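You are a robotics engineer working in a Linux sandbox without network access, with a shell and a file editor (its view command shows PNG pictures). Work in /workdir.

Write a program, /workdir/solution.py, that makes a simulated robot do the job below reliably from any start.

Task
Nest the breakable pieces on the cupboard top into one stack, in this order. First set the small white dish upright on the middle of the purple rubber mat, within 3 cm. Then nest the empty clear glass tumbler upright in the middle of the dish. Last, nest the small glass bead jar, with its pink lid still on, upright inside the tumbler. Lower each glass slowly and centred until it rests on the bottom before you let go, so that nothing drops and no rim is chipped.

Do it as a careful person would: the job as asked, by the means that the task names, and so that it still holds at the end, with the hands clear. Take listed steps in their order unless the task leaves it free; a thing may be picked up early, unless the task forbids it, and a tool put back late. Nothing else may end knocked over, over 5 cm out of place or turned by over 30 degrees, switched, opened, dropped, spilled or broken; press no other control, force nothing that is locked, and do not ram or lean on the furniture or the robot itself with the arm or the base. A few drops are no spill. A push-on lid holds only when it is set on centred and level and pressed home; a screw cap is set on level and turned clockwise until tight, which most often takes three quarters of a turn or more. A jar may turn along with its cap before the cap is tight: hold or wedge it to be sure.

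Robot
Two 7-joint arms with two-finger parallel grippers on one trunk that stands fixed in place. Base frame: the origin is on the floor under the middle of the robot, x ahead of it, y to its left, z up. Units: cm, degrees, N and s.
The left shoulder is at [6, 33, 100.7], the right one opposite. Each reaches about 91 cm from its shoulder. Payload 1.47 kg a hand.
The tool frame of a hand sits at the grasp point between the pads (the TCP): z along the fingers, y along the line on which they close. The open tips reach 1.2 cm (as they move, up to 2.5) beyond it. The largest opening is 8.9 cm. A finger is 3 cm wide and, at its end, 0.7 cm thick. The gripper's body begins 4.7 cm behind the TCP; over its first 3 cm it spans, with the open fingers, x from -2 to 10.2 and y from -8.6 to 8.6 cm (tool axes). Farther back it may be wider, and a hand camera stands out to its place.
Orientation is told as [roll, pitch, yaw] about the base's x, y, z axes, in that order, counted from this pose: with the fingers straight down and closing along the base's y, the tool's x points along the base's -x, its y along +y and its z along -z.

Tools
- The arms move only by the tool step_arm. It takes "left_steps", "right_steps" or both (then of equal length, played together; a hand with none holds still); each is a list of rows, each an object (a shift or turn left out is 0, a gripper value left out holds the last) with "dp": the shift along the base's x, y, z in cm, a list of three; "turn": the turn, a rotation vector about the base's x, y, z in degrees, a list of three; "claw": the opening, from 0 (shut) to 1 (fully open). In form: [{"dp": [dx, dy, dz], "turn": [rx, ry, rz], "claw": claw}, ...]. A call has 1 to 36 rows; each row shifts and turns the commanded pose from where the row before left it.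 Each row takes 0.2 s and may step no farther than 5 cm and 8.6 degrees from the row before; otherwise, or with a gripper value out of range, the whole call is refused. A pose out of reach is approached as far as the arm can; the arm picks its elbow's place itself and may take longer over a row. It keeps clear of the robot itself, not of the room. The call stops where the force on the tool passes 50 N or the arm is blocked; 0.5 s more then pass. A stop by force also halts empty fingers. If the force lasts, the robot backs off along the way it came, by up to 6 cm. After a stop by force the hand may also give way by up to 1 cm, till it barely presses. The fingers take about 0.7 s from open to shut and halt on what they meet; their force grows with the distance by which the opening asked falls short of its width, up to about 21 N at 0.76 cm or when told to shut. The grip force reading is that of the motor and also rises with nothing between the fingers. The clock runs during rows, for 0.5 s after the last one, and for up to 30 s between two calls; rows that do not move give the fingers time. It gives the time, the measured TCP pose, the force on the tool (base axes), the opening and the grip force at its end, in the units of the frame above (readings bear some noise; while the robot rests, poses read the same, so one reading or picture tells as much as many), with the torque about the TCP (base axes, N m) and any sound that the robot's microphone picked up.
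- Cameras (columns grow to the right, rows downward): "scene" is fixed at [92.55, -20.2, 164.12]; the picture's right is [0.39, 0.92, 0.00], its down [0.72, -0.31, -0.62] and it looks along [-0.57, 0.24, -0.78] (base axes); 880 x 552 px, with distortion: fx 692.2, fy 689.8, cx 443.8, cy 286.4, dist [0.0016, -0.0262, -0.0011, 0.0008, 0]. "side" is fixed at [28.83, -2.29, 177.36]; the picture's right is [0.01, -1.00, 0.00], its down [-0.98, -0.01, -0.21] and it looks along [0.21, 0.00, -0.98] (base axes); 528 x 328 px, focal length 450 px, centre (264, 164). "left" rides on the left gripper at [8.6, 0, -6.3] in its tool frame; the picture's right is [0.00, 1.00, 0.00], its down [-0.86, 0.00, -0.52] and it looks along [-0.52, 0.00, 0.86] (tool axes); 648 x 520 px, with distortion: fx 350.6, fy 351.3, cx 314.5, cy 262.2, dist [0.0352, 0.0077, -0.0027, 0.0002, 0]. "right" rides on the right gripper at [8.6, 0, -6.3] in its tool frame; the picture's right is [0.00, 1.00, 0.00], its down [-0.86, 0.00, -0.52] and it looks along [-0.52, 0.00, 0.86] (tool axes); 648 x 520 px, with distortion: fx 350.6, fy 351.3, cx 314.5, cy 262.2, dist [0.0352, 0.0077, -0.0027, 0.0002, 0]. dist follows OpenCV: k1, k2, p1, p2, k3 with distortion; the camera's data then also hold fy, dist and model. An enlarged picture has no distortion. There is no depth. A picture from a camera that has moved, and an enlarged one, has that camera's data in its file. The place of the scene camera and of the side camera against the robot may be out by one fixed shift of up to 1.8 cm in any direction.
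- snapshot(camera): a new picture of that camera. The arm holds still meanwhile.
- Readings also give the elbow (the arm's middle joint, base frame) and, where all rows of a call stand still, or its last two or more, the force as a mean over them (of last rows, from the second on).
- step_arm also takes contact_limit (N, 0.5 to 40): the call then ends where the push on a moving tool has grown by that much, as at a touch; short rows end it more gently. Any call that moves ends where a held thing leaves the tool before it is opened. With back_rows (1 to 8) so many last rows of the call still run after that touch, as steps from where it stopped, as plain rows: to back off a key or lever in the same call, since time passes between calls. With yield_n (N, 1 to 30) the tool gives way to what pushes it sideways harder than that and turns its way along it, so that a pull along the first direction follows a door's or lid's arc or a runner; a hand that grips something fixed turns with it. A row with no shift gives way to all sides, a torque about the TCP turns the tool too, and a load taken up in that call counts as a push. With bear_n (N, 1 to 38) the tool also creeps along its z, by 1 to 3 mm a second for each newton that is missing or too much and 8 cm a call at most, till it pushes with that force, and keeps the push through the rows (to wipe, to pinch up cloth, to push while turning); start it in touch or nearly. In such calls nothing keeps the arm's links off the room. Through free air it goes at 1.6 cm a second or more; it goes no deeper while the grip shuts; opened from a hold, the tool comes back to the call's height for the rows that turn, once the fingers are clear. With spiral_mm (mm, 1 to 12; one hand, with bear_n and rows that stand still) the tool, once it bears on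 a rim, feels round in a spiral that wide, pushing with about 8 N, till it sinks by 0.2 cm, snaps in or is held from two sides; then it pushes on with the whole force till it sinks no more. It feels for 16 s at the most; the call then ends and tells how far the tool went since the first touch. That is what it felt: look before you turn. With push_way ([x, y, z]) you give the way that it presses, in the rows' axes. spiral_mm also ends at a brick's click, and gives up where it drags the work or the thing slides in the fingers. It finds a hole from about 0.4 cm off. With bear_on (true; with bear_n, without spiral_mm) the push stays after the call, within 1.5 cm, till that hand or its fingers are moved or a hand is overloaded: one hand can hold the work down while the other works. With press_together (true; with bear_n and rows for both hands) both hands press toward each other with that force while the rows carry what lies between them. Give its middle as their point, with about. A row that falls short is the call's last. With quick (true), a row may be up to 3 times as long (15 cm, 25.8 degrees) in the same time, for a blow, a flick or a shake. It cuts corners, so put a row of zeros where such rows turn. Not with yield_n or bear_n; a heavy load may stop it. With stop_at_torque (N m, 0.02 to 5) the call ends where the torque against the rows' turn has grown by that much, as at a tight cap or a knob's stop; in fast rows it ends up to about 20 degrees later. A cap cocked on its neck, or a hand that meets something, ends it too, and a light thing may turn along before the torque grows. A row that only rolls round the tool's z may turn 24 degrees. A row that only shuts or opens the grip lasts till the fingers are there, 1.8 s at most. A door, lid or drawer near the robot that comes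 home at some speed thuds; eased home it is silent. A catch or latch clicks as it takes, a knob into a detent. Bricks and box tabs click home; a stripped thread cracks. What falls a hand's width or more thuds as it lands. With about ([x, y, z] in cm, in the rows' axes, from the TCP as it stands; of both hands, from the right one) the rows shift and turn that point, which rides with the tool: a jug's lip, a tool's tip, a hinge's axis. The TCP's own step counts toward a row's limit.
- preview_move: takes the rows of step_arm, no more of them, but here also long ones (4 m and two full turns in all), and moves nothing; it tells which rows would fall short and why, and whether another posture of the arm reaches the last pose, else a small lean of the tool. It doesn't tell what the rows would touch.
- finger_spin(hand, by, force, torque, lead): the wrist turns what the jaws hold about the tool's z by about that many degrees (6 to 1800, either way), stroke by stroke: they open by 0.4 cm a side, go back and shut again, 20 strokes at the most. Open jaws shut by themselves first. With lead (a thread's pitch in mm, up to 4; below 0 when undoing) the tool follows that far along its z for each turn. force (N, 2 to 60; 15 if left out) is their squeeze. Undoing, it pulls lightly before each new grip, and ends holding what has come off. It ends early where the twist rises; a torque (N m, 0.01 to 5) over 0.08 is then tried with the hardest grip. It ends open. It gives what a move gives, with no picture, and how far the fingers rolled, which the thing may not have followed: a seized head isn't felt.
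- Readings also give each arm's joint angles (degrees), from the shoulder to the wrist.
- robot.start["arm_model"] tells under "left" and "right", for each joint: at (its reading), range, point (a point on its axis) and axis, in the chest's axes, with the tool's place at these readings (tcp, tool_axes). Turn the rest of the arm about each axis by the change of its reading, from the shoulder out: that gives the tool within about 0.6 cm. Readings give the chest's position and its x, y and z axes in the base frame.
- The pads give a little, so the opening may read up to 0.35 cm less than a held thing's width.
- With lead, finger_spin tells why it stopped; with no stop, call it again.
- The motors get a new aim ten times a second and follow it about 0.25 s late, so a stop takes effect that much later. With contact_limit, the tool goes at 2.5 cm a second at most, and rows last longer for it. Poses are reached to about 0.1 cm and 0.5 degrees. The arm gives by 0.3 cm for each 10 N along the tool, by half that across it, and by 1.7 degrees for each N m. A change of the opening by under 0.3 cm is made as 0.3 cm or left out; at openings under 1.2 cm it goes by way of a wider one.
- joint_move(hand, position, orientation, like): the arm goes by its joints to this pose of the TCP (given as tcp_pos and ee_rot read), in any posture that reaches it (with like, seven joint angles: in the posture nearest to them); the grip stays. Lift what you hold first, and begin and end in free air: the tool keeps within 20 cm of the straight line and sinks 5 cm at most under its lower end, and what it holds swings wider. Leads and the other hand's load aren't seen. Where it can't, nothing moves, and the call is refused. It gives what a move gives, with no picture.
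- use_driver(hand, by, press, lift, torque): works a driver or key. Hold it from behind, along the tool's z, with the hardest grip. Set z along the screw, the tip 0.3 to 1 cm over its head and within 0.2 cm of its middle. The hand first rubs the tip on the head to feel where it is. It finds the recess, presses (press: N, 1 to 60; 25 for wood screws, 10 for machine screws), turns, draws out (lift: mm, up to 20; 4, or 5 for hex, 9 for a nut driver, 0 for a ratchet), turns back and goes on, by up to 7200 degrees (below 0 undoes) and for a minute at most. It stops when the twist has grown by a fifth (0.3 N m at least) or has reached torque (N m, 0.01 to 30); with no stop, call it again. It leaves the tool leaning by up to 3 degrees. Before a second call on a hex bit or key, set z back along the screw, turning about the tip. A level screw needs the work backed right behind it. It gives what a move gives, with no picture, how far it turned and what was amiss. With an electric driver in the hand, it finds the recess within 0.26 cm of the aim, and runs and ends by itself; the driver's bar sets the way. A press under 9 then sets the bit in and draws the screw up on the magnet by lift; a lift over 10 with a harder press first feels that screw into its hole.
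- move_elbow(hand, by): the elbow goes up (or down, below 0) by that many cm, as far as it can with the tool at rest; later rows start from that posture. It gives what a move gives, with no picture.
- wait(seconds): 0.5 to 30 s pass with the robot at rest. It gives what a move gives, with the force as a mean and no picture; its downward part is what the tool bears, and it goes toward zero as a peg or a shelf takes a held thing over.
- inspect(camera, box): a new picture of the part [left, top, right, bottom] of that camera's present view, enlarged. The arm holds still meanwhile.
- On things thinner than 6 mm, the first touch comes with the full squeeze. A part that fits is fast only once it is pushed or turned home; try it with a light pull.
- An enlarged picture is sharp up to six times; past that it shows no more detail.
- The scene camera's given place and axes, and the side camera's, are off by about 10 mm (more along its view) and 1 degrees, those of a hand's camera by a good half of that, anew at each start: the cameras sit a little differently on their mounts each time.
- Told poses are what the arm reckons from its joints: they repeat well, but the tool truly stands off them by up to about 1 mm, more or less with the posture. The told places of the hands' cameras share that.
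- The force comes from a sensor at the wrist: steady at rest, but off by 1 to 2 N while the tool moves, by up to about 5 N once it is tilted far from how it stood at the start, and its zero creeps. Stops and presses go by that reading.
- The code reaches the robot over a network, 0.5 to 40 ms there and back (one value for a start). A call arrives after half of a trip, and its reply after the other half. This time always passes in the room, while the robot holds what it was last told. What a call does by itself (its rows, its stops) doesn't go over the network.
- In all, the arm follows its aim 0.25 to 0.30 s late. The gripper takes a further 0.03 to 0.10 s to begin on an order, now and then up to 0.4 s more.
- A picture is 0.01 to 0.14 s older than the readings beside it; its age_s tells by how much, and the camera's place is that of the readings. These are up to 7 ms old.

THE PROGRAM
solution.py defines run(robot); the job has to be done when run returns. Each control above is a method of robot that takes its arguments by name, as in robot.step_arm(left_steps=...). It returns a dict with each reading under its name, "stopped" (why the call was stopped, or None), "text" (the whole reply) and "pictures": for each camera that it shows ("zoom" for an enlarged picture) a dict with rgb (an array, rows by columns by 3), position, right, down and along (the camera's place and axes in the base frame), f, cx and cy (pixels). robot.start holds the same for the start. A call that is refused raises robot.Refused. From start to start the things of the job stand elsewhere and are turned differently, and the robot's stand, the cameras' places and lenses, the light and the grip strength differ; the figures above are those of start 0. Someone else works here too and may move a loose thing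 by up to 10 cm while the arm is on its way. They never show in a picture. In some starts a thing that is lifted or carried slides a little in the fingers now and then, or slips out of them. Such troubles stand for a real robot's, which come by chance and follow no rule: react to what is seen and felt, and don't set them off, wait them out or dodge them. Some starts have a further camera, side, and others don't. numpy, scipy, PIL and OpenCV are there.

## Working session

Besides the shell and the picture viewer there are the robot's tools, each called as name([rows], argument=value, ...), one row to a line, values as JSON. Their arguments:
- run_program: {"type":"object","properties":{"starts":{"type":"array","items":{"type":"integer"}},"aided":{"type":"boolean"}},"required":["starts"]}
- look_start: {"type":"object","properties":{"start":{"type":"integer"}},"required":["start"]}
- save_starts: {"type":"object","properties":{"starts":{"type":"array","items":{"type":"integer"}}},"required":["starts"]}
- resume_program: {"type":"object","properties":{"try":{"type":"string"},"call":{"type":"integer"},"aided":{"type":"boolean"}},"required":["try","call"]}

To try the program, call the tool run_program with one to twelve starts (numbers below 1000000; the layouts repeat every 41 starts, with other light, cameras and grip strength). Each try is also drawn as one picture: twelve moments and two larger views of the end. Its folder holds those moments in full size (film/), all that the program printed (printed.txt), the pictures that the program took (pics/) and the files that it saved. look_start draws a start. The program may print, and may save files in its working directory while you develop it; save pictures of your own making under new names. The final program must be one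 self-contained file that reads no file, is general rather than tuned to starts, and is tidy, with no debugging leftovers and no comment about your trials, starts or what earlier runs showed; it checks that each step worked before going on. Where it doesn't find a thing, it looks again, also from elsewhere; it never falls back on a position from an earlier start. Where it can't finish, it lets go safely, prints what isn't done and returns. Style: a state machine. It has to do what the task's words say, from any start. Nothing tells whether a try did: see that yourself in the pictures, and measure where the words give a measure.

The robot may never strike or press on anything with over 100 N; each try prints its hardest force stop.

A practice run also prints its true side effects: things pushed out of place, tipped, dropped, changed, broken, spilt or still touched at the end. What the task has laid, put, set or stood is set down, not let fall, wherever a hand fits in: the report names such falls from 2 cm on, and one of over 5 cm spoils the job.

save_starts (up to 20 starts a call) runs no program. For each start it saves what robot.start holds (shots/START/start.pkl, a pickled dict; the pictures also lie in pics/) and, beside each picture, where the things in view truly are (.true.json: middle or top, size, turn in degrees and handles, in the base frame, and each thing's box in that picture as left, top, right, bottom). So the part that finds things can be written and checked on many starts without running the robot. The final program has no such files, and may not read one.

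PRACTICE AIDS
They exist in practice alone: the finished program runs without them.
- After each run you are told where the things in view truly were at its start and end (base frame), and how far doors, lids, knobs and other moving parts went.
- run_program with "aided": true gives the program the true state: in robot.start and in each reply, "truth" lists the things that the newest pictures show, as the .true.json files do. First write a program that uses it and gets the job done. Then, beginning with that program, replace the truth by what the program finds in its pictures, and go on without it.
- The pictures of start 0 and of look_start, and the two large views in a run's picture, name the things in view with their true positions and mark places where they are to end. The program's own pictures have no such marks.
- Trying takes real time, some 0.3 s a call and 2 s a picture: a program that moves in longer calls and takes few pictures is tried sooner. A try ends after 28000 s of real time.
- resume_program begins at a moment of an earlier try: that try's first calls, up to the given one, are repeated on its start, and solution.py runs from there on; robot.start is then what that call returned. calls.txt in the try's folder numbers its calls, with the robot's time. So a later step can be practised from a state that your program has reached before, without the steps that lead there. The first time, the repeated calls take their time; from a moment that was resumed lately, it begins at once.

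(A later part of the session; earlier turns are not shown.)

```bash
cd /workdir; cat dev/src/c_ring.py
```

```text
# ---------------------------------------------------------------- round things

SEARCH_CELL = 0.2
SPOKES = 96


def rim_waves(shade, kind):
    """Complex fields whose phase goes round so many times along a rim: a dish's edge, or a tumbler's dark line."""
    if kind is DISH:
        slope = sum(part * ndimage.gaussian_filter(shade, 0.8, order=order) for part, order in ((1, (1, 0)), (1j, (0, 1))))
        return (-slope / np.hypot(np.abs(slope), 0.006) / 3, 1), (2 * (slope / np.hypot(np.abs(slope), 0.003)) ** 2 / 3, 2)
    xx, xy, yy = (ndimage.gaussian_filter(shade, 1.0, order=order) for order in ((2, 0), (1, 1), (0, 2)))
    bend = xx - yy + 2j * xy
    return ((bend * (xx + yy > 0) * np.abs(bend) / (np.abs(bend) ** 2 + 0.025 ** 2), 2),)


def ring_hints(view, kind, centre, half):
    """The likeliest places, within a level square, for the top of a thing of this kind that stands on the cupboard."""
    grid = level_grid(centre, half + kind.ring, SEARCH_CELL, CUPBOARD_HEIGHT + kind.height)
    offsets = level_grid((0, 0), kind.ring + 1.0, SEARCH_CELL, 0.0)
    radius, angle = np.linalg.norm(offsets, axis=-1), np.radians(bearing(offsets))
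    shade, seen = view.sample(view.shade, grid)
    if kind in (JAR, BOTTLE):
        disc, rim = radius < kind.ring, (radius > kind.ring + 0.3) & (radius < kind.ring + 1.0)
        colour = view.sample(view.pink if kind is JAR else view.yellow, grid)[0]
        score = cv2.filter2D(colour * seen, -1, disc / disc.sum() - 0.7 * rim / rim.sum())
    else:
        usable = ndimage.binary_erosion(seen, iterations=2) & (ndimage.maximum_filter(shade, 5) > -1.2)
        band = np.exp(-0.5 * ((radius - kind.ring - 0.05) / 0.12) ** 2)
        score = sum(cv2.filter2D((part * usable).astype(np.float32), -1, band * weight(order * angle) / band.sum())
                    for wave, order in rim_waves(shade, kind) for part, weight in ((wave.real, np.cos), (wave.imag, np.sin)))
    peaks = np.argwhere((score == ndimage.maximum_filter(score, 11)) & (score > 0.12))
    return [grid[i, j] for i, j in sorted(peaks, key=lambda peak: -score[tuple(peak)])[:5]]


def hidden(eye, points, centres, radii):
    """Which points (..., P, 3) lie behind one of the spheres (..., K, 3) as seen from an eye (..., 3)."""
    sight = points - eye[..., None, :]
    length = np.linalg.norm(sight, axis=-1, keepdims=True)
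    spheres = centres - eye[..., None, :]
    ahead = (sight / length) @ np.swapaxes(spheres, -1, -2)
    along = np.clip(ahead, 0, length)
    return np.any(np.sum(spheres ** 2, axis=-1)[..., None, :] - 2 * along * ahead + along ** 2 < radii ** 2, axis=-1)


def outline(eye, thing):
    """Spokes round a thing, and for each the radius and the depth of the circle that an eye sees outermost."""
    spokes = ring_spokes(thing.axis, SPOKES)
    circles = np.array(thing.kind.circles)
    above, toward = (eye - thing.top) @ thing.axis, spokes @ (eye - thing.top)
    shrink = above / (above + circles[:, 1])
    radius, depth = circles[np.argmax(toward[:, None] * (1 - shrink) + shrink * circles[:, 0], axis=1)].T
    return spokes, radius, depth


def edge_response(view, kind, points, blur):
    """How much each point, of rows that run outward across an outline, looks like it; 1 is just enough."""
    def slope(rows):
        return ndimage.gaussian_filter1d(rows, blur, axis=1, order=1) * blur

    shade = view.sample(view.shade, points)[0]
    if kind is DISH:
        darkening = -slope(np.exp(3 * (shade - max(np.percentile(shade, 80), -0.7)))) / 0.012
        return np.where(darkening.max(axis=1, keepdims=True) > 1.0, darkening, -0.5 * darkening)   # a glare may lie behind it
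    if kind is TUMBLER:
        shade = ndimage.gaussian_filter1d(shade, 0.7 * blur, axis=1)
        flank = round(3 * blur)
        return (np.minimum(np.roll(shade, flank, axis=1), np.roll(shade, -flank, axis=1)) - shade) / 0.08
    fading = -slope(view.sample(view.pink if kind is JAR else view.yellow, points)[0])
    return (fading + np.abs(slope(shade)) * np.clip(fading / 0.03, 0, 1)) / 0.05


def trace_outline(view, thing, reach, spheres):
    """Marks of a thing's outline within reach of where it is expected, and the share of it that could show.

    A mark is a ray from the camera, with the radius and the depth of the circle that it belongs to.
    """
    spokes, radius, depth = outline(view.position, thing)
    expected = thing.top + radius[:, None] * spokes - depth[:, None] * thing.axis
    step = 0.5 * view.pixel_size(thing.top)
    blur = max(0.09 / step if thing.kind is TUMBLER else 0.0, 1.6)
    padding = round(3 * blur) + 2
    offsets = step * np.arange(-int(reach / step) - padding, int(reach / step) + padding + 1)
    points = expected[:, None] + offsets[:, None] * spokes[:, None]
    response = edge_response(view, thing.kind, points, blur)
    peak = response[:, padding:-padding].argmax(axis=1) + padding
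    before, at, after = (response[np.arange(SPOKES), peak + shift] for shift in (-1, 0, 1))
    found = offsets[peak] + step * np.clip(0.5 * (before - after) / np.minimum(before - 2 * at + after, -1e-9), -1, 1)
    burnt, inside = view.sample(view.burnt, points)
    marked = (at > 1.0) & (at >= before) & (at >= after)
    in_sight = inside.all(axis=1) & ~hidden(view.position, expected, *spheres) & (marked | (burnt.mean(axis=(1, 2)) < 0.9))
    rays = expected + found[:, None] * spokes - view.position
    return [each[marked & in_sight] for each in (rays, radius, depth)], in_sight.mean()


def forgiving_loss(count):
    """A loss that forgives outliers among the first residuals and keeps the others square."""
    def loss(squares):
        return np.where(np.arange(len(squares)) < count, [np.log1p(squares), 1 / (1 + squares), -1 / (1 + squares) ** 2],
                        [squares, np.ones_like(squares), np.zeros_like(squares)])
    return loss


@dataclass
class Sighting:
    thing: Thing
    support: float    # the share of the outline that bears the fit out
    in_sight: float   # the share of the outline that could

    @property
    def sure(self):
        return self.support >= max(0.3, 0.42 * self.in_sight)


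def fit_outline(view, guess, spheres):
    """Shift a standing thing, level, onto its outline in a picture.

    A third fitted value lets a rounded rim look a little wider or narrower than it is.
    """
    pixel, spread = view.pixel_size(guess.top), np.array([3.0, 3.0, 0.03])

    def shifted(values):
        return Thing(guess.kind, guess.top + values * [1, 1, 0], UP)

    def misfit(values, rays, radius, depth):
        centres = shifted(values).top - depth[:, None] * UP - view.position
        return np.linalg.norm(rays * centres[:, 2:] / rays[:, 2:] - centres, axis=1) - radius - values[2]

    values = np.zeros(3)
    for reach in (0.8, 0.5, 0.3, 0.25):
        marks, in_sight = trace_outline(view, shifted(values), max(reach, 2.0 * pixel), spheres)
        if len(marks[0]) < 12:
            return Sighting(guess, 0.0, in_sight)
        scale = max(0.25 * reach, 0.5 * pixel)
        values = least_squares(lambda v: np.append(misfit(v, *marks), scale * v / spread), values,
                               x_scale=spread, loss=forgiving_loss(len(marks[0])), f_scale=scale).x
    support = np.sum(np.abs(misfit(values, *marks)) < max(0.1, 0.9 * pixel)) / SPOKES
    return Sighting(shifted(values), support, in_sight)


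def search(view, kind, centre, half, spheres, others):
    """The best sighting of a thing of this kind that stands within a square on the cupboard, or None.

    The rim of one of the other things can look just as wide from close by; places in line with them are passed over.
    """
    tops = [top for top in ring_hints(view, kind, centre, half)
            if all(np.linalg.norm(np.cross(other.top - view.position, unit(top - view.position))) > 2.0 for other in others)]
    sightings = [fit_outline(view, Thing(kind, top, UP), spheres) for top in tops]
    best = max(sightings, key=lambda sighting: sighting.support, default=None)
    return best if best and best.support >= 0.55 else None


class Likeness:
    """How a held piece looks: its edges along short strips, in the tool frame, that run across its outlines."""

    def __init__(self, view, load, fingers):
        self.kind = load.kind
        spokes, radius, depth = (each[::2, None] for each in outline(view.position, load))
        circles = [(radius[..., None], depth[..., None]), *load.kind.shows_through]
        middles = [load.top + radius * spokes - depth * load.axis for radius, depth in circles]
        across = 1.5 * np.arange(-10, 11)[:, None] * spokes
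        strips = np.concatenate([middle + view.pixel_size(middle.mean(axis=0)) * across for middle in middles])
        by_fingers = hidden(view.position, view.position + 3.0 * (strips[:, 4:-4] - view.position), *fingers)
        self.strips = strips[view.inside(view.project(strips)).all(axis=1) & ~by_fingers.any(axis=1)]
        self.edges = self.edges_at(view, self.strips[None])[0]

    def edges_at(self, view, strips):
        values = view.sample(view.pink if self.kind is JAR else view.shade, strips.reshape(len(strips), -1, 3))[0]
        edges = np.abs(ndimage.gaussian_filter1d(values.reshape(strips.shape[:-1]), 1.2, order=1, mode="nearest"))
        edges -= edges.mean(axis=-1, keepdims=True)
        return edges / np.sqrt(np.sum(edges ** 2, axis=-1, keepdims=True) + 0.02 ** 2)

    def match(self, view, shifts, turns):
        """For each of these motions, how well the piece shows in a picture as if it had made it; 1 is perfect."""
        strips = shifts[:, None, None] + self.strips @ np.swapaxes(turns, 1, 2)[:, None]
        return np.sum(self.edges_at(view, strips) * self.edges, axis=(1, 2)) / (np.sum(self.edges ** 2) + 1.0)
```

```bash
cd /workdir; cat dev/src/d_arm.py dev/src/e_hand.py
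```

```text
# ---------------------------------------------------------------- the arms' model

CAMERA_PLACE = np.array([8.6, 0.0, -6.3])
CAMERA_AXES = np.array([[0.0, 1.0, 0.0], [-0.8564, 0.0, -0.5164], [-0.5164, 0.0, 0.8564]]).T
CAMERA_FIELD = np.array([0.85, 0.69])
PALM_SPHERES = np.array(
    [[0, y, -6.7, 2.2] for y in (-3, -1, 1, 3)] + [[0, y, -10, 3.0] for y in (-2.2, 2.2)]
    + [[0, y, -13.3, 3.7] for y in (-1.4, 1.4)] + [[0, 0, -17, 4.0], [0, 0, -21, 4.2], [0, 0, -25, 4.8]]
    + [[-4.2, 0, -9.8, 2.7], [0, 5, -16.5, 1.3], [0, -5, -16.5, 1.3], [6, 0, -10.2, 1.2], [9.2, 0, -8.1, 1.9]])


def tip_reach(opening):
    """How far the finger tips reach beyond the TCP; they swing on links 5.5 cm long."""
    return np.sqrt(5.5 ** 2 - (opening / 2 - 0.9) ** 2) - 3.0


def finger_spheres(opening):
    """Rows of [x, y, z, radius] in the tool frame that cover both fingers and their links."""
    face, tip = opening / 2, tip_reach(opening)
    bend = np.array([np.interp(opening, [0, 1.8, 6.1, 8.9], along) for along in ([5.4, 6, 7.7, 8.6], [-3.9, -4.2, -5.5, -6.7])])
    knuckle = np.array([face + 1.0, tip - 4.5])
    one = [[x, face + 0.35, tip - back, 0.42] for x in (-1.15, -0.4, 0.4, 1.15) for back in (0.35, 1.1, 1.9, 2.7, 3.5)]
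    one += [[0, face + 0.7, tip - back, 0.7] for back in (1.5, 2.5)]
    one += [[x, *knuckle, 1.0] for x in (-0.6, 0.6)]
    one += [[0, *(knuckle + share * (bend - [0.8, 0] - knuckle)), 1.0] for share in (0.5, 1.0)]
    return np.concatenate([one, np.array(one) * [1, -1, 1, 1]])


def load_spheres(thing):
    """Rows of [x, y, z, radius] that cover a thing."""
    kind = thing.kind
    size = min(kind.radius, kind.height) / 2.5
    heights = np.linspace(0.8 * size, kind.height - 0.8 * size, int(kind.height / size))
    rims = (kind.radius - 0.9 * size) * ring_spokes(thing.axis, int(2 * np.pi * kind.radius / size / 1.5))
    centres = (thing.foot + heights[:, None, None] * thing.axis + np.vstack([rims, np.zeros(3)])).reshape(-1, 3)
    return np.column_stack([centres, np.full(len(centres), size)])


def carried(spheres, position, axes):
    """Centres and radii of spheres that ride with the tool."""
    return position[..., None, :] + spheres[:, :3] @ np.swapaxes(axes, -1, -2), spheres[:, 3]


class Chain:
    """One arm's kinematics, for many postures at once; joint angles are in radians."""

    def __init__(self, start, side):
        model = start["arm_model"][side]
        chest, origin = np.array(start["chest axes"]).T, np.array(start["chest position"])
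        self.reference, self.limits = np.radians(model["at"]), np.radians(model["range"])
        self.points = np.array(model["point"]) @ chest.T + origin
        self.axes = unit(np.array(model["axis"]) @ chest.T)
        self.crosses = np.cross(np.eye(3), self.axes[:, None])
        self.tcp = chest @ model["tcp"] + origin
        self.tool = Rotation.from_matrix(chest @ np.array(model["tool_axes"]).T).as_matrix()
        self.shoulder = self.points[0]
        self.span = np.linalg.norm(self.points[3] - self.shoulder) + np.linalg.norm(self.points[5] - self.points[3])

    def forward(self, joints):
        """The tool's position and axes, and a point and the direction of each joint's axis."""
        rotation, shift = np.eye(3) * np.ones(joints.shape[:-1] + (1, 1)), np.zeros(joints.shape[:-1] + (3,))
        points, axes = [], []
        for index, cross in enumerate(self.crosses):
            points.append(shift + rotation @ self.points[index])
            axes.append(rotation @ self.axes[index])
            angle = (joints[..., index] - self.reference[index])[..., None, None]
            rotation = rotation @ (np.eye(3) + np.sin(angle) * cross + (1 - np.cos(angle)) * (cross @ cross))
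            shift = points[-1] - rotation @ self.points[index]
        return shift + rotation @ self.tcp, rotation @ self.tool, np.stack(points, -2), np.stack(axes, -2)

    def ready(self, azimuth):
        """The folded posture, elbow up and camera on top, that faces an azimuth."""
        joints = np.radians([0.0, -35.0, 0.0, 125.0, 0.0, 70.0, 0.0]) * np.ones(np.shape(azimuth) + (1,))
        joints[..., 0] = np.radians(azimuth) * np.sign(self.axes[0, 2])
        return joints

    def follow(self, joints, position, axes, steps):
        """Postures (N, steps, 7) on straight ways to N poses by the least joint motion, and how far they miss."""
        begin, begin_axes = self.forward(joints)[:2]
        swing = turn_between(begin_axes, axes)
        postures, miss = [], np.zeros(len(joints))
        for share in np.arange(1, steps + 1) / steps:
            goal, goal_axes = begin + share * (position - begin), turn(share * swing) @ begin_axes
            for _ in range(8 if share == 1 else 3):
                at, at_axes, points, directions = self.forward(joints)
                twist = 0.5 * np.cross(at_axes, goal_axes, axis=-2).sum(axis=-1)
                error = np.concatenate([(goal - at) / 50, twist], axis=-1)
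                columns = np.concatenate([np.cross(directions, at[:, None] - points) / 50, directions], axis=-1)
                change = columns @ np.linalg.solve(np.swapaxes(columns, 1, 2) @ columns + 3e-4 * np.eye(6), error[..., None])
                joints = joints + np.clip(change[..., 0], -0.3, 0.3)
            postures.append(joints)
            miss = np.maximum(miss, 50 * np.linalg.norm(error, axis=-1) * (1.0 if share == 1 else 0.1))
        return np.stack(postures, axis=1), miss

    def solve(self, position, axes):
        """Postures for N poses, reached from the ready posture, and how far they miss."""
        postures, miss = self.follow(self.ready(bearing(position - self.shoulder)), position, axes, 6)
        return postures[:, -1], miss

    def strain(self, joints):
        """A cost for nearing a joint's limit, the full stretch or a far backward lean; infinite past the first two."""
        points = self.forward(joints)[2]
        slack = self.span - np.linalg.norm(points[..., 5, :] - self.shoulder, axis=-1)
        room = np.degrees(np.minimum(joints - self.limits[:, 0], self.limits[:, 1] - joints)).min(axis=-1)
        cost = 2.0 * np.clip(1 - slack / 3.0, 0, None) ** 2 + 2.0 * np.clip(1 - room / 25.0, 0, None) ** 2
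        cost += np.clip(-np.degrees(joints[..., 1]) / 20.0 - 2.5, 0, None) ** 2
        return np.where((slack > 0.3) & (room > 4.0), cost, np.inf)

    def limb_spheres(self, joints):
        """Centres and radii of spheres that cover the arm from its elbow, which bulges outward, to its wrist."""
        _, _, points, directions = self.forward(joints)
        elbow, wrist, flange = points[..., 3, :], points[..., 5, :], points[..., 6, :]
        back = directions[..., 4, :] * np.sign(np.sum(directions[..., 4, :] * (elbow - wrist), axis=-1, keepdims=True))
        outward = directions[..., 3, :] * np.sign(self.shoulder[1])
        centres = [elbow - outward, elbow + 7.5 * outward, wrist + 25 * back + 7.5 * outward, wrist + 25 * back,
                   wrist + 16 * back, wrist + 8 * back, wrist, (wrist + flange) / 2]
        return np.stack(centres, axis=-2), np.array([6.5, 5.3, 5.3, 6.0, 6.5, 7.0, 7.5, 5.5])


def thing_gaps(thing, centres, radii):
    """How far spheres are from a thing, taken as a solid cylinder."""
    offset = centres - (thing.top + thing.foot) / 2
    along = offset @ thing.axis
    outside = np.stack([np.linalg.norm(offset - along[..., None] * thing.axis, axis=-1) - thing.kind.radius,
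                        np.abs(along) - thing.kind.height / 2], axis=-1)
    return np.linalg.norm(np.maximum(outside, 0), axis=-1) + np.minimum(outside.max(axis=-1), 0) - radii


def crowding(gaps, wanted):
    """A cost that grows as gaps fall under the wanted ones."""
    return 6.0 * np.sum(np.clip(1 - gaps / wanted, 0, None) ** 2, axis=-1)


# ---------------------------------------------------------------- moving a hand

ACROSS_PADS = np.array([0.0, 1.0, 0.0])
SLIDES = combinations(np.arange(0.0, 2.1, 0.2), np.arange(-0.6, 0.7, 0.2), range(-15, 16, 3)).T   # down, aside, swing
FINE_SLIDES = combinations((-0.1, 0.0, 0.1), (-0.1, 0.0, 0.1), (-1.5, 0.0, 1.5)).T


def fits_grip(opening, kind):
    return abs(opening - kind.grip) < 0.45


class Hand:
    """One arm with its gripper and camera."""

    def __init__(self, robot, side, readings):
        self.robot, self.side, self.readings = robot, side, readings
        self.chain = Chain(robot.start, side)
        self.mount = np.zeros(6)
        self.load = None    # the held thing, in the tool frame
        self.likeness = None

    def read(self, name):
        return np.array(self.readings[f"{self.side}_{name}"], float)

    @property
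    def pose(self):
        return self.read("tcp_pos"), Rotation.from_euler("xyz", self.read("ee_rot"), degrees=True).as_matrix() @ TOOL_DOWN

    @property
    def joints(self):
        return np.radians(self.read("joint angles"))

    @property
    def opening(self):
        return float(self.read("width"))

    def spheres(self, opening=None):
        """Rows of [x, y, z, radius] in the tool frame that cover the hand."""
        return np.vstack([PALM_SPHERES, finger_spheres(self.opening if opening is None else opening)])

    @property
    def blinds(self):
        """Spheres in the tool frame that hide things from the hand's camera."""
        fingers = finger_spheres(self.opening)
        return fingers if self.load is None else np.vstack([fingers, load_spheres(self.load)])

    def call(self, control, **arguments):
        """Use a control of the robot; gives why it stopped, or None."""
        reply = getattr(self.robot, control)(**arguments)
        self.readings.update(reply)
        return reply["stopped"]

    def play(self, rows, **options):
        return self.call("step_arm", **{f"{self.side}_steps": rows}, **options)

    def glide(self, position, axes, pace=3.0, **options):
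        """Go straight to a pose, easing in and out at up to pace cm a row; gives why it stopped, or None."""
        here, here_axes = self.pose
        shift, swing = position - here, np.degrees(turn_between(here_axes, axes))
        count = 1.5 * max(np.linalg.norm(shift) / pace, np.linalg.norm(swing) / min(2.0 * pace, 8.0))
        calls = int(count // 33) + 1
        shares = np.linspace(0, 1, int(count / calls) + 2)
        shares = np.diff(shares ** 2 * (3 - 2 * shares)) / calls
        rows = [{"dp": (share * shift).tolist(), "turn": (share * swing).tolist()} for share in shares] + [{}] * 2
        for _ in range(calls):
            stopped = self.play(rows, **options)
            if stopped:
                return stopped
        return None

    def go(self, position, axes, pace=3.0, **options):
        """Glide to a pose and make sure that the hand is there."""
        for _ in range(2):
            stopped = self.glide(position, axes, pace, **options)
            if stopped:
                raise Setback(f"the {self.side} hand was stopped: {stopped}")
            here, here_axes = self.pose
            if np.linalg.norm(here - position) < 0.3 and np.linalg.norm(turn_between(here_axes, axes)) < np.radians(1.5):
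                return
        raise Setback(f"the {self.side} hand fell short of its pose")

    def can_pass(self, poses):
        """Whether the robot itself finds straight ways through these poses within its reach and clear of itself."""
        poses = [self.pose] + list(poses)
        rows = [{"dp": (after - before).tolist(), "turn": np.degrees(turn_between(before_axes, after_axes)).tolist()}
                for (before, before_axes), (after, after_axes) in zip(poses, poses[1:])]
        return "fall short" not in self.robot.preview_move(**{f"{self.side}_steps": rows})["text"]

    def set_opening(self, opening, rows=1):
        """Bring the fingers to an opening, evenly over some rows."""
        openings = [each for each in np.linspace(self.opening, opening, rows + 1)[1:-1] if each > 1.3] + [opening]
        self.play([{"claw": float(np.clip(each / FULL_OPENING, 0, 1))} for each in openings] + [{}] * 2)

    def creep(self, shift, pace, limit):
        """Shift at pace cm a row, ending early once the push on the tool grows by limit N; gives whether it did."""
        count = int(np.linalg.norm(shift) / pace) + 1
        for first in range(0, count, 34):
            if self.play([{"dp": (shift / count).tolist()}] * min(34, count - first) + [{}] * 2, contact_limit=limit):
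                return True
        return False

    def force(self):
        """The force on the resting tool, as a mean."""
        self.call("wait", seconds=0.6)
        return self.read("force")

    def look(self):
        return View(self.robot.snapshot(camera=self.side)["pictures"][self.side], self.mount)

    def holds(self):
        return self.load is not None and fits_grip(self.opening, self.load.kind)

    def check_hold(self):
        if not self.holds():
            raise Setback(f"the {self.load.kind.name} has slipped out of the fingers")

    def take(self, thing):
        """Note how a thing that has just been gripped, and still stands, lies in the hand and looks there."""
        if not fits_grip(self.opening, thing.kind):
            raise Setback(f"the fingers closed to {self.opening:.1f} cm, not on the {thing.kind.name}")
        self.load = thing.within(*self.pose)
        if thing.kind is not DISH:
            self.load.top[1] = 0.0
        self.note_likeness(self.look())

    def note_likeness(self, view):
        fingers = finger_spheres(self.opening)
        self.likeness = Likeness(view.within(*self.pose), self.load, (fingers[:, :3], fingers[:, 3]))

    def regard_load(self, view):
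        """See whether the load has clearly sunk or swung between the pads, and note how it lies now."""
        self.check_hold()
        down, seen = unit(-self.pose[1][2] * [1, 0, 1]), view.within(*self.pose)

        def best_of(slides):
            shifts, turns = slides[:, :2] @ [down, np.cross(ACROSS_PADS, down)], turn(np.radians(slides[:, 2:]) * ACROSS_PADS)
            scores = self.likeness.match(seen, shifts, turns) - np.abs(slides) @ [0.0, 0.1, 0.01]
            return scores.max(), slides[scores.argmax()], self.load.moved(shifts[scores.argmax()], turns[scores.argmax()])

        still = best_of(np.zeros((1, 3)))[0]
        score, slide, load = best_of(best_of(SLIDES)[1] + FINE_SLIDES)
        slid = score > max(still + 0.25, 0.45) and np.any(np.abs(slide) > [0.25, 0.25, 2.0])
        if slid:
            print(f"The {load.kind.name} has slid in the fingers.")
            self.load = load
        self.note_likeness(view)
        return slid


# ---------------------------------------------------------------- planning

LEAST_GAP = 0.25
CLEAR_HEIGHT = 108.0    # a TCP this high is above all that stands on the cupboard
LIFT = 3.5              # of a carried piece's foot above the cupboard top
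HOVER = 2.0             # and above the rim that it is to go into


class Room:
    """What is known of the surroundings, and the planning of poses and ways in them."""

    def __init__(self, hands):
        self.hands = hands
        self.wall = None    # (direction of its normal, offset)
        self.mat = None     # [x, y, turn]
        self.things = {}    # by kind; a held thing is its hand's load instead
        self.overviews = []

    def other(self, hand):
        return next(other for other in self.hands if other is not hand)

    def place_wall(self, views):
        """Find the wall anew, from these overviews and all earlier ones."""
        self.overviews += views
        self.wall = find_wall(self.overviews, self.mat, np.array([hand.chain.shoulder for hand in self.hands])) or self.wall

    def wall_gap(self, points):
        return self.wall[1] - points @ heading(self.wall[0])

    def settled(self, kind, place):
        """A thing as it would stand at a place: in the piece that goes below it, on the mat or on the bare top."""
        base = self.things.get(BELOW.get(kind))
        if base is not None and base.apart(place) < base.kind.radius:
            return standing(kind, place, base.foot[2] + base.kind.floor)
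        return standing(kind, place, MAT_HEIGHT if mat_distance(place, self.mat) < 0 else CUPBOARD_HEIGHT)

    def holders(self, thing):
        """The kinds of the pieces that a piece stands in, or hangs over."""
        lower = PIECES[:PIECES.index(thing.kind)]
        return tuple(kind for kind in lower if kind in self.things and self.things[kind].apart(thing.top) < kind.radius)

    def headroom(self, thing):
        """How far a piece has to rise to be clear of the cupboard top and of the pieces that it stands in."""
        return max([self.things[kind].top[2] + HOVER for kind in self.holders(thing)] + [CUPBOARD_HEIGHT + LIFT]) - thing.foot[2]

    def sees_mat(self, view):
        """Whether a picture shows the mat: enough of it to find it anew, or a part where it was."""
        mat, edge = find_mat(view), view.on_level(mat_outline(view), MAT_HEIGHT)
        self.mat = self.mat if mat is None else mat
        return len(edge) > 0 and np.mean(np.abs(mat_distance(edge, self.mat)) < 0.7) > 0.5

    def locate(self, view, kind, spheres):
        """A thing as a picture shows it: where it was, else in the piece that goes below it, else wherever it is found."""
        known, base = self.things.get(kind), self.things.get(BELOW.get(kind))
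        if known is not None:
            sighting = fit_outline(view, known, spheres)
            if sighting.sure or sighting.in_sight < 0.35:
                return sighting.thing if sighting.sure else None
        places = [] if base is None else [base.top]
        taller = [other for other in self.things.values() if other.kind.height > kind.height + 3.0]
        found = search(view, kind, *((self.mat, 65.0) if known is None else (known.top, 16.0)), spheres, taller)
        if found and 0.0 < self.wall_gap(found.thing.top) < CUPBOARD_DEPTH:
            places.append(found.thing.top)
        sightings = [fit_outline(view, self.settled(kind, place), spheres) for place in places]
        best = max(sightings, key=lambda sighting: sighting.support, default=None)
        return best.thing if best and best.support >= 0.5 else None

    def observe(self, hand, view):
        """Bring the known places up to date from a hand's newest picture; gives the kinds that it shows."""
        spheres, seen = carried(hand.blinds, *hand.pose), set()
        for kind in PIECES + (BOTTLE,):
            thing = None if hand.load and hand.load.kind is kind else self.locate(view, kind, spheres)
            if thing is not None:
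                self.things[kind] = thing
                seen.add(kind)
        return seen

    def gaps(self, hand, joints, opening, load=None, touched=()):
        """Gaps (..., G) from an arm in these postures to what is around, and the G gaps that are wanted.

        The fingers and the load are meant to come close to the touched kinds of things.
        """
        position, axes = hand.chain.forward(joints)[:2]
        tool, tool_radii = carried(hand.spheres(opening), position, axes)
        limb, limb_radii = hand.chain.limb_spheres(joints)
        arm, radii = np.concatenate([limb, tool], axis=-2), np.append(limb_radii, tool_radii)
        bulk = len(limb_radii) + len(PALM_SPHERES)
        found = [(arm[..., 2] - radii - CUPBOARD_HEIGHT, 1.2), (self.wall_gap(arm) - radii, 3.5)]
        idle = self.other(hand)
        idle_parts = carried(PALM_SPHERES, *idle.pose), idle.chain.limb_spheres(idle.joints)
        for centres, sizes in idle_parts:
            apart = np.linalg.norm(arm[..., :bulk, None, :] - centres, axis=-1) - sizes - radii[:bulk, None]
            found.append((apart.min(axis=-1) - 1.0, 5.0))
        for kind, thing in self.things.items():
            gaps = thing_gaps(thing, arm, radii)
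            found.append((gaps[..., :bulk], 0.8) if kind in touched else (gaps, 4.0 if kind is BOTTLE else 2.5))
        if load is not None:
            centres, sizes = carried(load_spheres(load), position, axes)
            found.append((self.wall_gap(centres) - sizes, 3.0))
            found += [(thing_gaps(thing, centres, sizes), 2.0) for kind, thing in self.things.items() if kind not in touched]
        return np.stack([gaps.min(axis=-1) for gaps, _ in found], axis=-1), np.array([wanted for _, wanted in found])

    def pose_costs(self, hand, position, axes, opening, load=None, touched=()):
        """How awkward each of N poses is; infinite where it is out of reach or not clear."""
        joints, miss = hand.chain.solve(position, axes)
        gaps, wanted = self.gaps(hand, joints, opening, load, touched)
        cost = hand.chain.strain(joints) + crowding(gaps, wanted)
        return np.where((miss < 0.15) & np.all(gaps > LEAST_GAP, axis=-1), cost, np.inf)

    def route(self, hand, position, axes, touched=()):
        """Poses that lead a hand to a pose on a short, low and clear way; None if there is none."""
        here, here_axes = hand.pose
        rise, pull = combinations((0, 2, 4, 6, 8, 10, 12, 15, 19, 25), (0, 5, 12, 22))
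        level = min(here[2], position[2]) + rise
        vias = [np.column_stack([end[:2] - pull[:, None] * heading(bearing(end - hand.chain.shoulder))[:2],
                                 np.maximum(end[2], level)]) for end in (here, position)]
        legs = [(vias[0], here_axes, 5), (vias[1], axes, 16), (np.tile(position, (len(rise), 1)), axes, 5)]
        joints, last, costs = np.tile(hand.joints, (len(rise), 1)), here, 0.0
        least = np.minimum(self.gaps(hand, hand.joints, hand.opening, hand.load, touched)[0] - 0.1, LEAST_GAP)
        for goal, goal_axes, steps in legs:
            postures, miss = hand.chain.follow(joints, goal, np.tile(goal_axes, (len(rise), 1, 1)), steps)
            gaps, wanted = self.gaps(hand, postures, hand.opening, hand.load, touched)
            length = np.linalg.norm(goal - last, axis=-1)
            cost = length * (0.05 + np.mean(crowding(gaps, wanted) + 0.1 * hand.chain.strain(postures).clip(0, 50), axis=1))
            sound = (miss < 0.15) & np.all(gaps > least, axis=(1, 2)) & np.isfinite(hand.chain.strain(postures[:, 1:])).all(axis=1)
            joints, last, costs = postures[:, -1], goal, costs + np.where(sound, cost, np.inf)
        for index in np.argsort(costs)[:3]:
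            poses = [(goal[index], goal_axes) for goal, goal_axes, _ in legs]
            if np.isfinite(costs[index]) and hand.can_pass(poses):
                return poses
        return None

    def travel(self, hand, positions, axes, costs, touched=()):
        """Take a hand to the cheapest of these poses that it can get to; gives that pose's index."""
        costs = costs + 0.3 * np.linalg.norm(turn_between(hand.pose[1], axes), axis=-1)
        ranking = np.argsort(costs)[:np.isfinite(costs).sum()]
        for index in np.append(ranking[:5], ranking[5:65:5]):
            poses = self.route(hand, positions[index], axes[index], touched)
            if poses:
                for position, pose_axes in poses:
                    here, here_axes = hand.pose
                    if np.linalg.norm(position - here) > 0.25 or np.linalg.norm(turn_between(here_axes, pose_axes)) > 0.02:
                        hand.go(position, pose_axes, 4.5 if hand.load is None else 2.5)
                return index
        raise NoWay(f"no clear way for the {hand.side} hand")

    def face(self, hand, azimuth):
        """Swing a raised, empty hand into the ready posture that faces as near to an azimuth as is clear."""
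        azimuths = azimuth + np.arange(-60.0, 61.0, 4.0)
        goals = hand.chain.ready(azimuths)
        sweeps = hand.joints + np.linspace(0, 1, 13)[1:, None] * (goals - hand.joints)[:, None]
        gaps, wanted = self.gaps(hand, sweeps, hand.opening)
        goal = goals[np.argmin(crowding(gaps, wanted + 5.0).max(axis=1) + 0.01 * np.abs(azimuths - azimuth))]
        position, axes = hand.chain.forward(goal)[:2]
        angles = Rotation.from_matrix(axes @ TOOL_DOWN).as_euler("xyz", degrees=True)
        stopped = hand.call("joint_move", hand=hand.side, position=position.tolist(), orientation=angles.tolist(),
                            like=np.degrees(goal).tolist())
        if stopped:
            raise Setback(f"the {hand.side} hand was stopped: {stopped}")

    def fold(self, hand):
        """Draw a hand back to a ready pose, by about the way that it faces now."""
        turns = np.arange(-40.0, 41.0, 8.0)
        positions, axes = hand.chain.forward(hand.chain.ready(bearing(hand.pose[0] - hand.chain.shoulder) + turns))[:2]
        self.travel(hand, positions, axes, self.pose_costs(hand, positions, axes, hand.opening, hand.load) + 0.02 * np.abs(turns))

    def views(self, hand, points, stances, distance=34.0):
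        """Pictures of some points by a raised, empty hand: one for each stance (leans, rolls) that it can get to."""
        for stance in stances:
            axes = tool_axes(bearing(points.mean(axis=0) - hand.chain.shoulder), *combinations(*stance))
            try:
                self.travel(hand, *self.viewpoints(hand, points, axes, distance, CLEAR_HEIGHT))
            except NoWay:
                continue
            yield hand.look()

    def park(self, hand):
        """Swing a raised, empty hand out of the other's way."""
        self.face(hand, 12.0 * np.sign(hand.chain.shoulder[1]))

    def viewpoints(self, hand, points, axes, distance, lowest):
        """Poses with any of these tool axes from which the hand's camera sees the points, and their costs."""
        which, across, down, stretch = combinations(range(len(axes)), (-0.5, -0.25, 0, 0.25, 0.5),
                                                    (-0.42, -0.28, -0.14, 0, 0.15), (0.85, 1.0, 1.25, 1.6))
        axes = np.asarray(axes)[which.astype(int)]
        sight = unit(np.einsum("nij,nj->ni", axes @ CAMERA_AXES, np.column_stack([across, down, np.ones(len(down))])))
        positions = points.mean(axis=0) - (distance * stretch)[:, None] * sight - axes @ CAMERA_PLACE
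        costs = self.pose_costs(hand, positions, axes, hand.opening, hand.load)
        costs += 8.0 * unseen_share(points, positions, axes, hand.blinds)
        costs += 2.0 * (across ** 2 + (down + 0.1) ** 2) + 1.5 * np.abs(np.log(stretch)) + 2.0 * (1 + sight[:, 2])
        return positions, axes, np.where(positions[:, 2] > lowest, costs, np.inf)


def unseen_share(points, positions, axes, blinds):
    """For each pose of a hand, the share of the points that is hidden from its camera or out of its picture."""
    eyes = positions + axes @ CAMERA_PLACE
    local = (points - eyes[:, None]) @ axes @ CAMERA_AXES
    outside = np.any(np.abs(local[..., :2]) > CAMERA_FIELD * local[..., 2:], axis=-1)
    return np.mean(outside | hidden(eyes, points, *carried(blinds, positions, axes)), axis=1)
```

```bash
cd /workdir; cat dev/src/f_grasp.py
```

```text
# ---------------------------------------------------------------- grasps

HALF_FINGER = 1.5
DISH_FLARE = 22.0
STANDOFF = 10.0     # back from the grasp, to look


@dataclass
class Grasps:
    """Ways to hold a piece: the TCP's place from the middle of its top, the tool's axes and its way in."""
    offsets: np.ndarray
    axes: np.ndarray
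    entries: np.ndarray
    costs: np.ndarray


def dish_grasps():
    """Pinches of the flared wall, 2 cm deep, with the fingers swung sideways along it by more or less."""
    roll, swing = combinations((90, -90), np.radians([0, 15, -15, 30, -30, 45, -45]))
    square = tool_axes(0.0, DISH_FLARE, roll)
    along, down = square[..., 0], square[..., 2]
    deepest = tip_reach(DISH.grip) * np.cos(swing) + HALF_FINGER * np.abs(np.sin(swing))
    offsets = [DISH.grip / 2 - DISH.ring, 0, 0] + (2.0 - deepest)[:, None] * down - 0.8 * np.sin(swing)[:, None] * along
    return Grasps(offsets, square @ turn(swing[:, None] * [0, 1, 0]), down, 3.0 * np.abs(swing))


def tumbler_grasps():
    """Grips across the mouth, as deep as the palm allows."""
    lean, roll = combinations(np.radians(np.arange(0, 61, 10)), (0, 180))
    axes = tool_axes(0.0, np.degrees(lean), roll)
    depth = np.minimum(2.4, TUMBLER.radius * (1.05 - np.sin(lean)) / np.cos(lean))
    return Grasps(-depth[:, None] * UP, axes, axes[..., 2], 2.0 * lean ** 2 + (roll > 0) * (0.7 + 2.0 * lean))


def jar_grasps():
    """Grips of the lid that keep the fingers' lowest corners above the tumbler's rim in the end."""
    lean, roll = combinations(np.radians(np.arange(0, 61, 10)), (0, 180))
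    axes = tool_axes(0.0, np.degrees(lean), roll)
    corner = tip_reach(JAR.grip) * axes[..., 2] + HALF_FINGER * np.cross([0, 1, 0], axes[..., 2])
    behind = np.minimum(0.5 / np.tan(2 * lean + 1e-6), HALF_FINGER)
    offsets = -1.3 * UP - behind[:, None] * [1, 0, 0] - corner
    return Grasps(offsets, axes, axes[..., 2], 2.5 * lean ** 2 + (roll > 0) * (0.7 + 2.0 * lean))


GRASPS = {DISH: dish_grasps(), TUMBLER: tumbler_grasps(), JAR: jar_grasps()}


def rated_grasps(room, hand, thing, goal, tried):
    """The grasps from all sides, at what they cost a hand to take the thing and to set it at its goal.

    Grasps near a pose that has been tried before cost more.
    """
    kind, plain, turns = thing.kind, GRASPS[thing.kind], spins(10.0)
    offsets, entries = (np.einsum("sij,gj->gsi", turns, each).reshape(-1, 3) for each in (plain.offsets, plain.entries))
    axes = (turns @ plain.axes[:, None]).reshape(-1, 3, 3)

    def costs_at(piece, shift=0.0):
        return room.pose_costs(hand, piece.top + offsets + shift, axes, kind.gape, touched=(kind, *room.holders(piece)))

    take = costs_at(thing) + 0.3 * (costs_at(thing, room.headroom(thing) * UP) + costs_at(thing, -STANDOFF * entries))
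    take += 4.0 * unseen_share(thing.rim, thing.top + offsets - STANDOFF * entries, axes, finger_spheres(kind.gape))
    for old_position, old_axes in tried:
        near = np.linalg.norm(thing.top + offsets - old_position, axis=-1) < 3.0
        take += 1.5 * near * (np.linalg.norm(turn_between(old_axes, axes), axis=-1) < 0.5)
    put = (costs_at(goal) + 0.3 * costs_at(goal, STANDOFF * UP)).reshape(-1, len(turns)).min(axis=1)
    return Grasps(offsets, axes, entries, take + np.repeat(put + plain.costs, len(turns)))
```

```bash
cd /workdir; cat dev/src/g_job.py
```

```text
# ---------------------------------------------------------------- the state machine

MOST_STATES = 130
MOST_SETBACKS = 12
MOST_RETRIES = 4    # with one grip
OFF_CENTRE = {DISH: 2.0, TUMBLER: 1.0, JAR: 1.0}
STEPS = {DISH: "set the dish on the middle of the mat", TUMBLER: "nest the tumbler in the dish",
         JAR: "nest the jar in the tumbler"}

# Stances (leans, rolls) of a hand that looks down on the cupboard.
CALIBRATING = (((35, 50), (0,)), ((5, 15, 30, 45), (-70, -50)), ((5, 15, 30, 45), (70, 50)))
SURVEYING = (((25, 35, 45, 55, 65), (0,)),)
CHECKING = (((15, 30, 45), (-30, 0, 30)), ((15, 30, 45), (-70, -50)), ((15, 30, 45), (70, 50)))


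class Job:
    """Each state is a method that gives the next state, or None to finish; a Setback leads to recover."""

    def __init__(self, robot):
        readings = dict(robot.start)
        self.robot = robot
        self.hands = [Hand(robot, side, readings) for side in ("left", "right")]
        self.room = Room(self.hands)
        self.uncalibrated = list(self.hands)
        self.stacked = 0        # pieces that were seen in their place
        self.origins = {}       # where each thing was first seen
        self.setbacks = []      # the side of the hand that met each one
        self.tried = []         # poses of the grasps so far
        self.hand = None        # the hand that is out of its parking place
        self.kind = None        # the piece that is being moved
        self.grasp = None       # its offset, axes and entry
        self.retries = 0        # setbacks since it was gripped
        self.aside = False      # whether it goes back to its origin instead of into the stack
        self.base_seen = False  # whether its place was seen since the hand last set out for it

    def run(self):
        state = self.orient
        for _ in range(MOST_STATES):
            try:
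                state = state()
            except (Setback, self.robot.Refused) as setback:
                print(f"Setback in {state.__name__}: {setback}")
                self.setbacks.append(self.hand and self.hand.side)
                state = self.recover
            if state is None:
                break
        self.finish()

    def goal(self):
        """The piece that is being moved, as it is to stand."""
        return self.origins[self.kind] if self.aside else self.stack_place(self.kind)

    def stack_place(self, kind):
        return standing(kind, self.room.mat, MAT_HEIGHT) if kind is DISH else nested(kind, self.room.things[BELOW[kind]])

    def count_stacked(self):
        for count, kind in enumerate(PIECES):
            thing = self.room.things.get(kind)
            if thing is None or thing.apart(self.stack_place(kind).top) > OFF_CENTRE[kind]:
                return count
        return len(PIECES)

    def employ(self, hand, place):
        """Make this the hand at work, with the other one parked; from its own parking place it turns toward a place."""
        if self.hand is not hand:
            self.dismiss()
            self.hand = hand
            self.room.face(hand, bearing(place[:2] - hand.chain.shoulder[:2]))

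    def dismiss(self):
        if self.hand is not None:
            self.room.fold(self.hand)
            self.room.park(self.hand)
            self.hand = None

    def nearest_hand(self, place):
        return min(self.hands, key=lambda hand: np.linalg.norm(place[:2] - hand.chain.shoulder[:2])
                   + 15.0 * self.setbacks.count(hand.side) - 10.0 * (hand is self.hand))

    # ------------------------------------------------------------ getting to know the place

    def orient(self):
        """Find the mat and the wall; failing that, look again with the hands turned on the spot."""
        room, views = self.room, [View(self.robot.start["pictures"][name]) for name in ("left", "right", "scene")]
        for _ in range(4):
            room.mat = next((mat for mat in map(find_mat, views) if mat is not None), room.mat)
            if room.mat is not None:
                room.place_wall(views)
            if room.wall is not None:
                for hand in self.hands:
                    room.park(hand)
                return self.calibrate
            for hand in self.hands:
                position, axes = hand.pose
                hand.go(position + 2.0 * UP, turn(-np.sign(hand.joints[6]) * hand.chain.forward(hand.joints)[3][6]) @ axes)
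            views = [hand.look() for hand in self.hands] + [View(self.robot.snapshot(camera="scene")["pictures"]["scene"])]
        raise Setback("the mat or the cupboard's edges were not found")

    def calibrate(self):
        """Learn how a hand's camera truly sits, from differently turned views of the mat and from its own fingers."""
        if not self.uncalibrated:
            return self.choose
        room, hand = self.room, min(self.uncalibrated, key=lambda hand: hand is not self.hand)
        self.employ(hand, room.mat)
        views = list(room.views(hand, mat_points(room.mat), CALIBRATING))
        if not any(map(room.sees_mat, views)):
            raise Setback(f"the {hand.side} camera does not see the mat")
        mount, mat, misfit = fit_mount(views, hand.pose, room.mat)
        if misfit > 0.07:
            raise Setback(f"the {hand.side} camera's views do not agree")
        hand.mount, room.mat = mount, mat
        self.uncalibrated.remove(hand)
        views = [View(view.picture, mount) for view in views]
        room.place_wall(views)
        room.wall = refine_wall(views, mat, room.wall)
        return self.calibrate

    def survey(self):
        """Look over the cupboard top, first widely and then part by part, until all things are found."""
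        room = self.room
        back, along = heading(room.wall[0]), heading(room.wall[0] - 90.0)
        middle = np.append(room.mat[:2], CUPBOARD_HEIGHT + 8.0)
        wide = [(23.0, shift, 22.0, 48.0) for shift in (20.0, 40.0, -5.0)]
        close = [(gap, shift, 13.0, 34.0) for shift in (25.0, 45.0, 5.0, -15.0) for gap in (34.0, 14.0)]
        for number, (gap, shift, half, distance) in enumerate(wide + close):
            centre = middle + (room.wall_gap(middle) - gap) * back + shift * along
            points = centre + half * combinations((-1, 0, 1), (-1, 0, 1)).T @ [along, back]
            hand = self.nearest_hand(centre)
            self.employ(hand, centre)
            for view in room.views(hand, points, SURVEYING, distance):
                room.observe(hand, view)
            if all(kind in room.things for kind in PIECES) and (BOTTLE in room.things or number >= 1):
                return self.choose
        raise Setback("not found: " + ", ".join(kind.name for kind in PIECES if kind not in room.things))

    # ------------------------------------------------------------ taking a piece

    def choose(self):
        """Pick the next piece; one that stands in it or on its place is put back first."""
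        room = self.room
        if any(kind not in room.things for kind in PIECES):
            return self.survey
        self.origins = {**room.things, **self.origins}
        self.stacked = self.count_stacked()
        if self.stacked == len(PIECES):
            return None
        due = PIECES[self.stacked]
        places = room.things[due].top, self.stack_place(due).top
        in_the_way = [kind for kind in PIECES[self.stacked + 1:]
                      if min(room.things[kind].apart(place) for place in places) < kind.radius + due.radius - 0.5]
        self.kind, self.aside = ([due] + in_the_way)[-1], bool(in_the_way)
        return self.reach

    def reach(self):
        """Pick a hand and a grasp, and bring the hand to where it looks along that grasp."""
        room, thing = self.room, self.room.things[self.kind]
        self.dismiss()
        rated = {hand: rated_grasps(room, hand, thing, self.goal(), self.tried) for hand in self.hands}
        hand = min(rated, key=lambda hand: rated[hand].costs.min() + self.setbacks.count(hand.side))
        grasps = rated[hand]
        if not np.isfinite(grasps.costs.min()):
            raise Setback(f"no hand can reach the {self.kind.name} and its place")
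        self.employ(hand, thing.top)
        hand.set_opening(self.kind.gape)
        index = room.travel(hand, thing.top + grasps.offsets - STANDOFF * grasps.entries, grasps.axes, grasps.costs)
        self.grasp = grasps.offsets[index], grasps.axes[index], grasps.entries[index]
        self.tried.append((thing.top + grasps.offsets[index], grasps.axes[index]))
        return self.approach

    def approach(self):
        """Close in on the piece in stages, looking before each."""
        room, hand, kind = self.room, self.hand, self.kind
        offset, axes, entry = self.grasp
        for back, tolerance in ((0.55 * STANDOFF, 1.5), (0.0, 0.6)):
            before = room.things[kind]
            seen = kind in room.observe(hand, hand.look())
            if not seen or room.things[kind].apart(before.top) > tolerance:
                print(f"The {kind.name} does not show where it was; planning anew.")
                hand.creep(-2.0 * entry, 0.5, 4.0)
                return self.choose if seen else self.look_again
            hand.go(room.things[kind].top + offset - back * entry, axes, 0.8, contact_limit=4.0)
        return self.grip

    def look_again(self):
        """Look from above at the surroundings of a piece that may not be where it was."""
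        room, hand, kind = self.room, self.hand, self.kind
        hand.set_opening(FULL_OPENING)
        views = room.views(hand, room.things[kind].top + 11.0 * ring_spokes(UP, 8), CHECKING)
        if any(kind in room.observe(hand, view) for view in views):
            return self.choose
        del room.things[kind]
        raise Setback(f"the {kind.name} is no longer where it was")

    def grip(self):
        """Close the fingers, lift the piece and make sure that it came along."""
        room, hand, kind = self.room, self.hand, self.kind
        empty = hand.force()[2]
        hand.set_opening(kind.grip - 1.0, rows=5)
        hand.take(room.things[kind])
        self.retries, self.base_seen = 0, False
        position, axes = hand.pose
        hand.go(position + room.headroom(room.things.pop(kind)) * UP, axes, 0.8)
        if empty - hand.force()[2] < 0.5 * kind.weight:
            raise Setback(f"the hand does not feel the weight of the {kind.name}")
        hand.regard_load(hand.look())
        return self.carry

    # ------------------------------------------------------------ setting it down

    def carry(self):
        """Bring the piece, upright, to just above its place."""
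        room, hand, goal = self.room, self.hand, self.goal()
        axes = spins(10.0) @ righted(hand.pose[1], hand.load)
        setting = goal.top - axes @ hand.load.top
        hovering = setting + room.headroom(goal) * UP
        costs = sum(room.pose_costs(hand, positions, axes, self.kind.gape, touched=room.holders(goal))
                    for positions in (setting, hovering))
        room.travel(hand, hovering, axes, costs)
        return self.centre

    def centre(self):
        """Look at the piece and at its place, and set the one upright over the middle of the other."""
        hand = self.hand
        before, view = self.goal(), hand.look()
        hand.regard_load(view)
        if not (self.sees_base(view) or self.base_seen):
            return self.seek_base
        if not self.aside and self.count_stacked() < PIECES.index(self.kind):
            print(f"The stack is out of place; putting the {self.kind.name} back.")
            self.aside = True
        position, axes = self.setting_pose()
        if self.goal().apart(before.top) > 1.5 or np.linalg.norm(turn_between(hand.pose[1], axes)) > 0.15:
            return self.carry
        hand.go(position + self.room.headroom(self.goal()) * UP, axes, 0.5)
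        return self.lower

    def setting_pose(self):
        axes = righted(self.hand.pose[1], self.hand.load)
        return self.goal().top - axes @ self.hand.load.top, axes

    def height_left(self):
        return self.hand.pose[0][2] - self.setting_pose()[0][2]

    def sees_base(self, view):
        """Whether a picture shows the place for the piece, which is then known anew."""
        seen = self.room.observe(self.hand, view)
        return self.aside or (self.room.sees_mat(view) if self.kind is DISH else BELOW[self.kind] in seen)

    def seek_base(self):
        """Hold the piece aside to get a view of its place: first from close by, then from farther off."""
        room, hand = self.room, self.hand
        lowest = hand.pose[0][2] - 0.5
        for distance, margin in ((22.0, 0.0), (30.0, 6.0), (38.0, 10.0)):
            points = mat_points(room.mat) if self.kind is DISH else room.things[BELOW[self.kind]].rim
            points = points + margin * unit(points - points.mean(axis=0) + 1e-6)
            axes = turn(np.radians([[0.0], [-30.0], [30.0]]) * UP) @ hand.pose[1]
            room.travel(hand, *room.viewpoints(hand, points, axes, distance, lowest))
            if self.sees_base(hand.look()):
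                self.base_seen = True
                return self.carry
        raise Setback(f"the place for the {self.kind.name} was not found")

    def lower(self):
        """Lower the piece slowly until what lies below it bears its weight, at the height where it should."""
        hand, kind = self.hand, self.kind
        free = hand.force()
        for _ in range(8):
            left = self.height_left()
            if not (left > 0.7 and hand.creep(-(left - 0.5) * UP, 0.2, 2.5)):
                hand.creep(-(self.height_left() + 0.55) * UP, 0.05, 1.5)
            for _ in range(3):
                hand.play([{"dp": [0.0, 0.0, -0.04]}] * 2 + [{}] * 2)
                push, left = hand.force() - free, self.height_left()
                if push[2] > kind.weight:
                    break
            hand.check_hold()
            borne = push[2] > 0.7 * kind.weight
            if borne and left < (2.0 if self.aside else 0.45):
                return self.release
            if (borne or left < -0.5) and not hand.regard_load(hand.look()):
                raise Setback(f"the {kind.name} came to rest {left:.1f} cm too high" if borne else f"nothing bears the {kind.name}")
            if np.linalg.norm(push[:2]) > 1.0:
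                hand.play([{"dp": (0.1 * unit(push * [1, 1, 0])).tolist()}, {}, {}])
        raise Setback(f"the {kind.name} did not come to rest")

    def release(self):
        """Open the fingers slowly and raise them clear."""
        hand = self.hand
        held, hand.load = hand.load.moved(*hand.pose), None
        self.room.things[held.kind] = self.room.settled(held.kind, held.top)
        hand.set_opening(held.kind.gape, rows=5)
        if hand.creep(6.0 * UP, 0.5, 4.0):
            raise Setback(f"the fingers caught on the {held.kind.name}")
        return self.verify

    def verify(self):
        """Look at the stack and count the pieces that are in their place."""
        room, hand = self.room, self.hand
        hand.set_opening(FULL_OPENING)
        wanted, seen, mat_seen = set(PIECES[:PIECES.index(self.kind) + 1]), set(), False
        for view in room.views(hand, mat_points(room.mat), CHECKING):
            mat_seen |= room.sees_mat(view)
            seen |= room.observe(hand, view)
            if mat_seen and wanted <= seen:
                break
        for kind in wanted - seen:
            del room.things[kind]
        self.stacked = self.count_stacked()
        if self.stacked < len(wanted) and not self.aside:
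            raise Setback(f"the {PIECES[self.stacked].name} was not seen in its place")
        return self.choose

    # ------------------------------------------------------------ when things go wrong, and the end

    def recover(self):
        """Get the hand clear and look again."""
        hand = self.hand
        if hand is not None and hand.holds():
            self.retries += 1
            return self.retry if self.retries <= MOST_RETRIES else None
        if self.room.wall is None or len(self.setbacks) >= MOST_SETBACKS:
            return None
        if hand is None:
            return self.calibrate
        if hand.load is not None:
            self.release()
        elif self.kind is not None and hand.pose[0][2] < CLEAR_HEIGHT - 10.0:
            hand.set_opening(max(self.kind.gape, hand.opening), rows=3)
            hand.creep(6.0 * UP, 0.5, 6.0)
        return self.look_again if self.kind in self.room.things else self.calibrate

    def retry(self):
        """Raise the piece that is still held; it is tried once more, and after that put back to be taken anew."""
        hand = self.hand
        hand.creep(max(self.room.headroom(hand.load.moved(*hand.pose)), 0.0) * UP, 0.3, 6.0)
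        self.aside, self.base_seen = self.aside or self.retries > 1, False
        return self.carry

    def finish(self):
        """Set a piece that is still held down on what is under it, draw the hand back and report."""
        hand = self.hand
        try:
            if hand is not None and hand.holds():
                hand.creep((CUPBOARD_HEIGHT - 2.0 - hand.load.moved(*hand.pose).foot[2]) * UP, 0.15, 2.5)
            if hand is not None and hand.load is not None:
                self.release()
            self.dismiss()
        except (Setback, self.robot.Refused) as setback:
            print(f"The hand was not drawn back: {setback}")
        undone = [STEPS[kind] for kind in PIECES[self.stacked:]]
        print("Not done: " + "; ".join(undone) + "." if undone else "Done: dish, tumbler and jar are nested on the mat.")


def run(robot):
    Job(robot).run()
```

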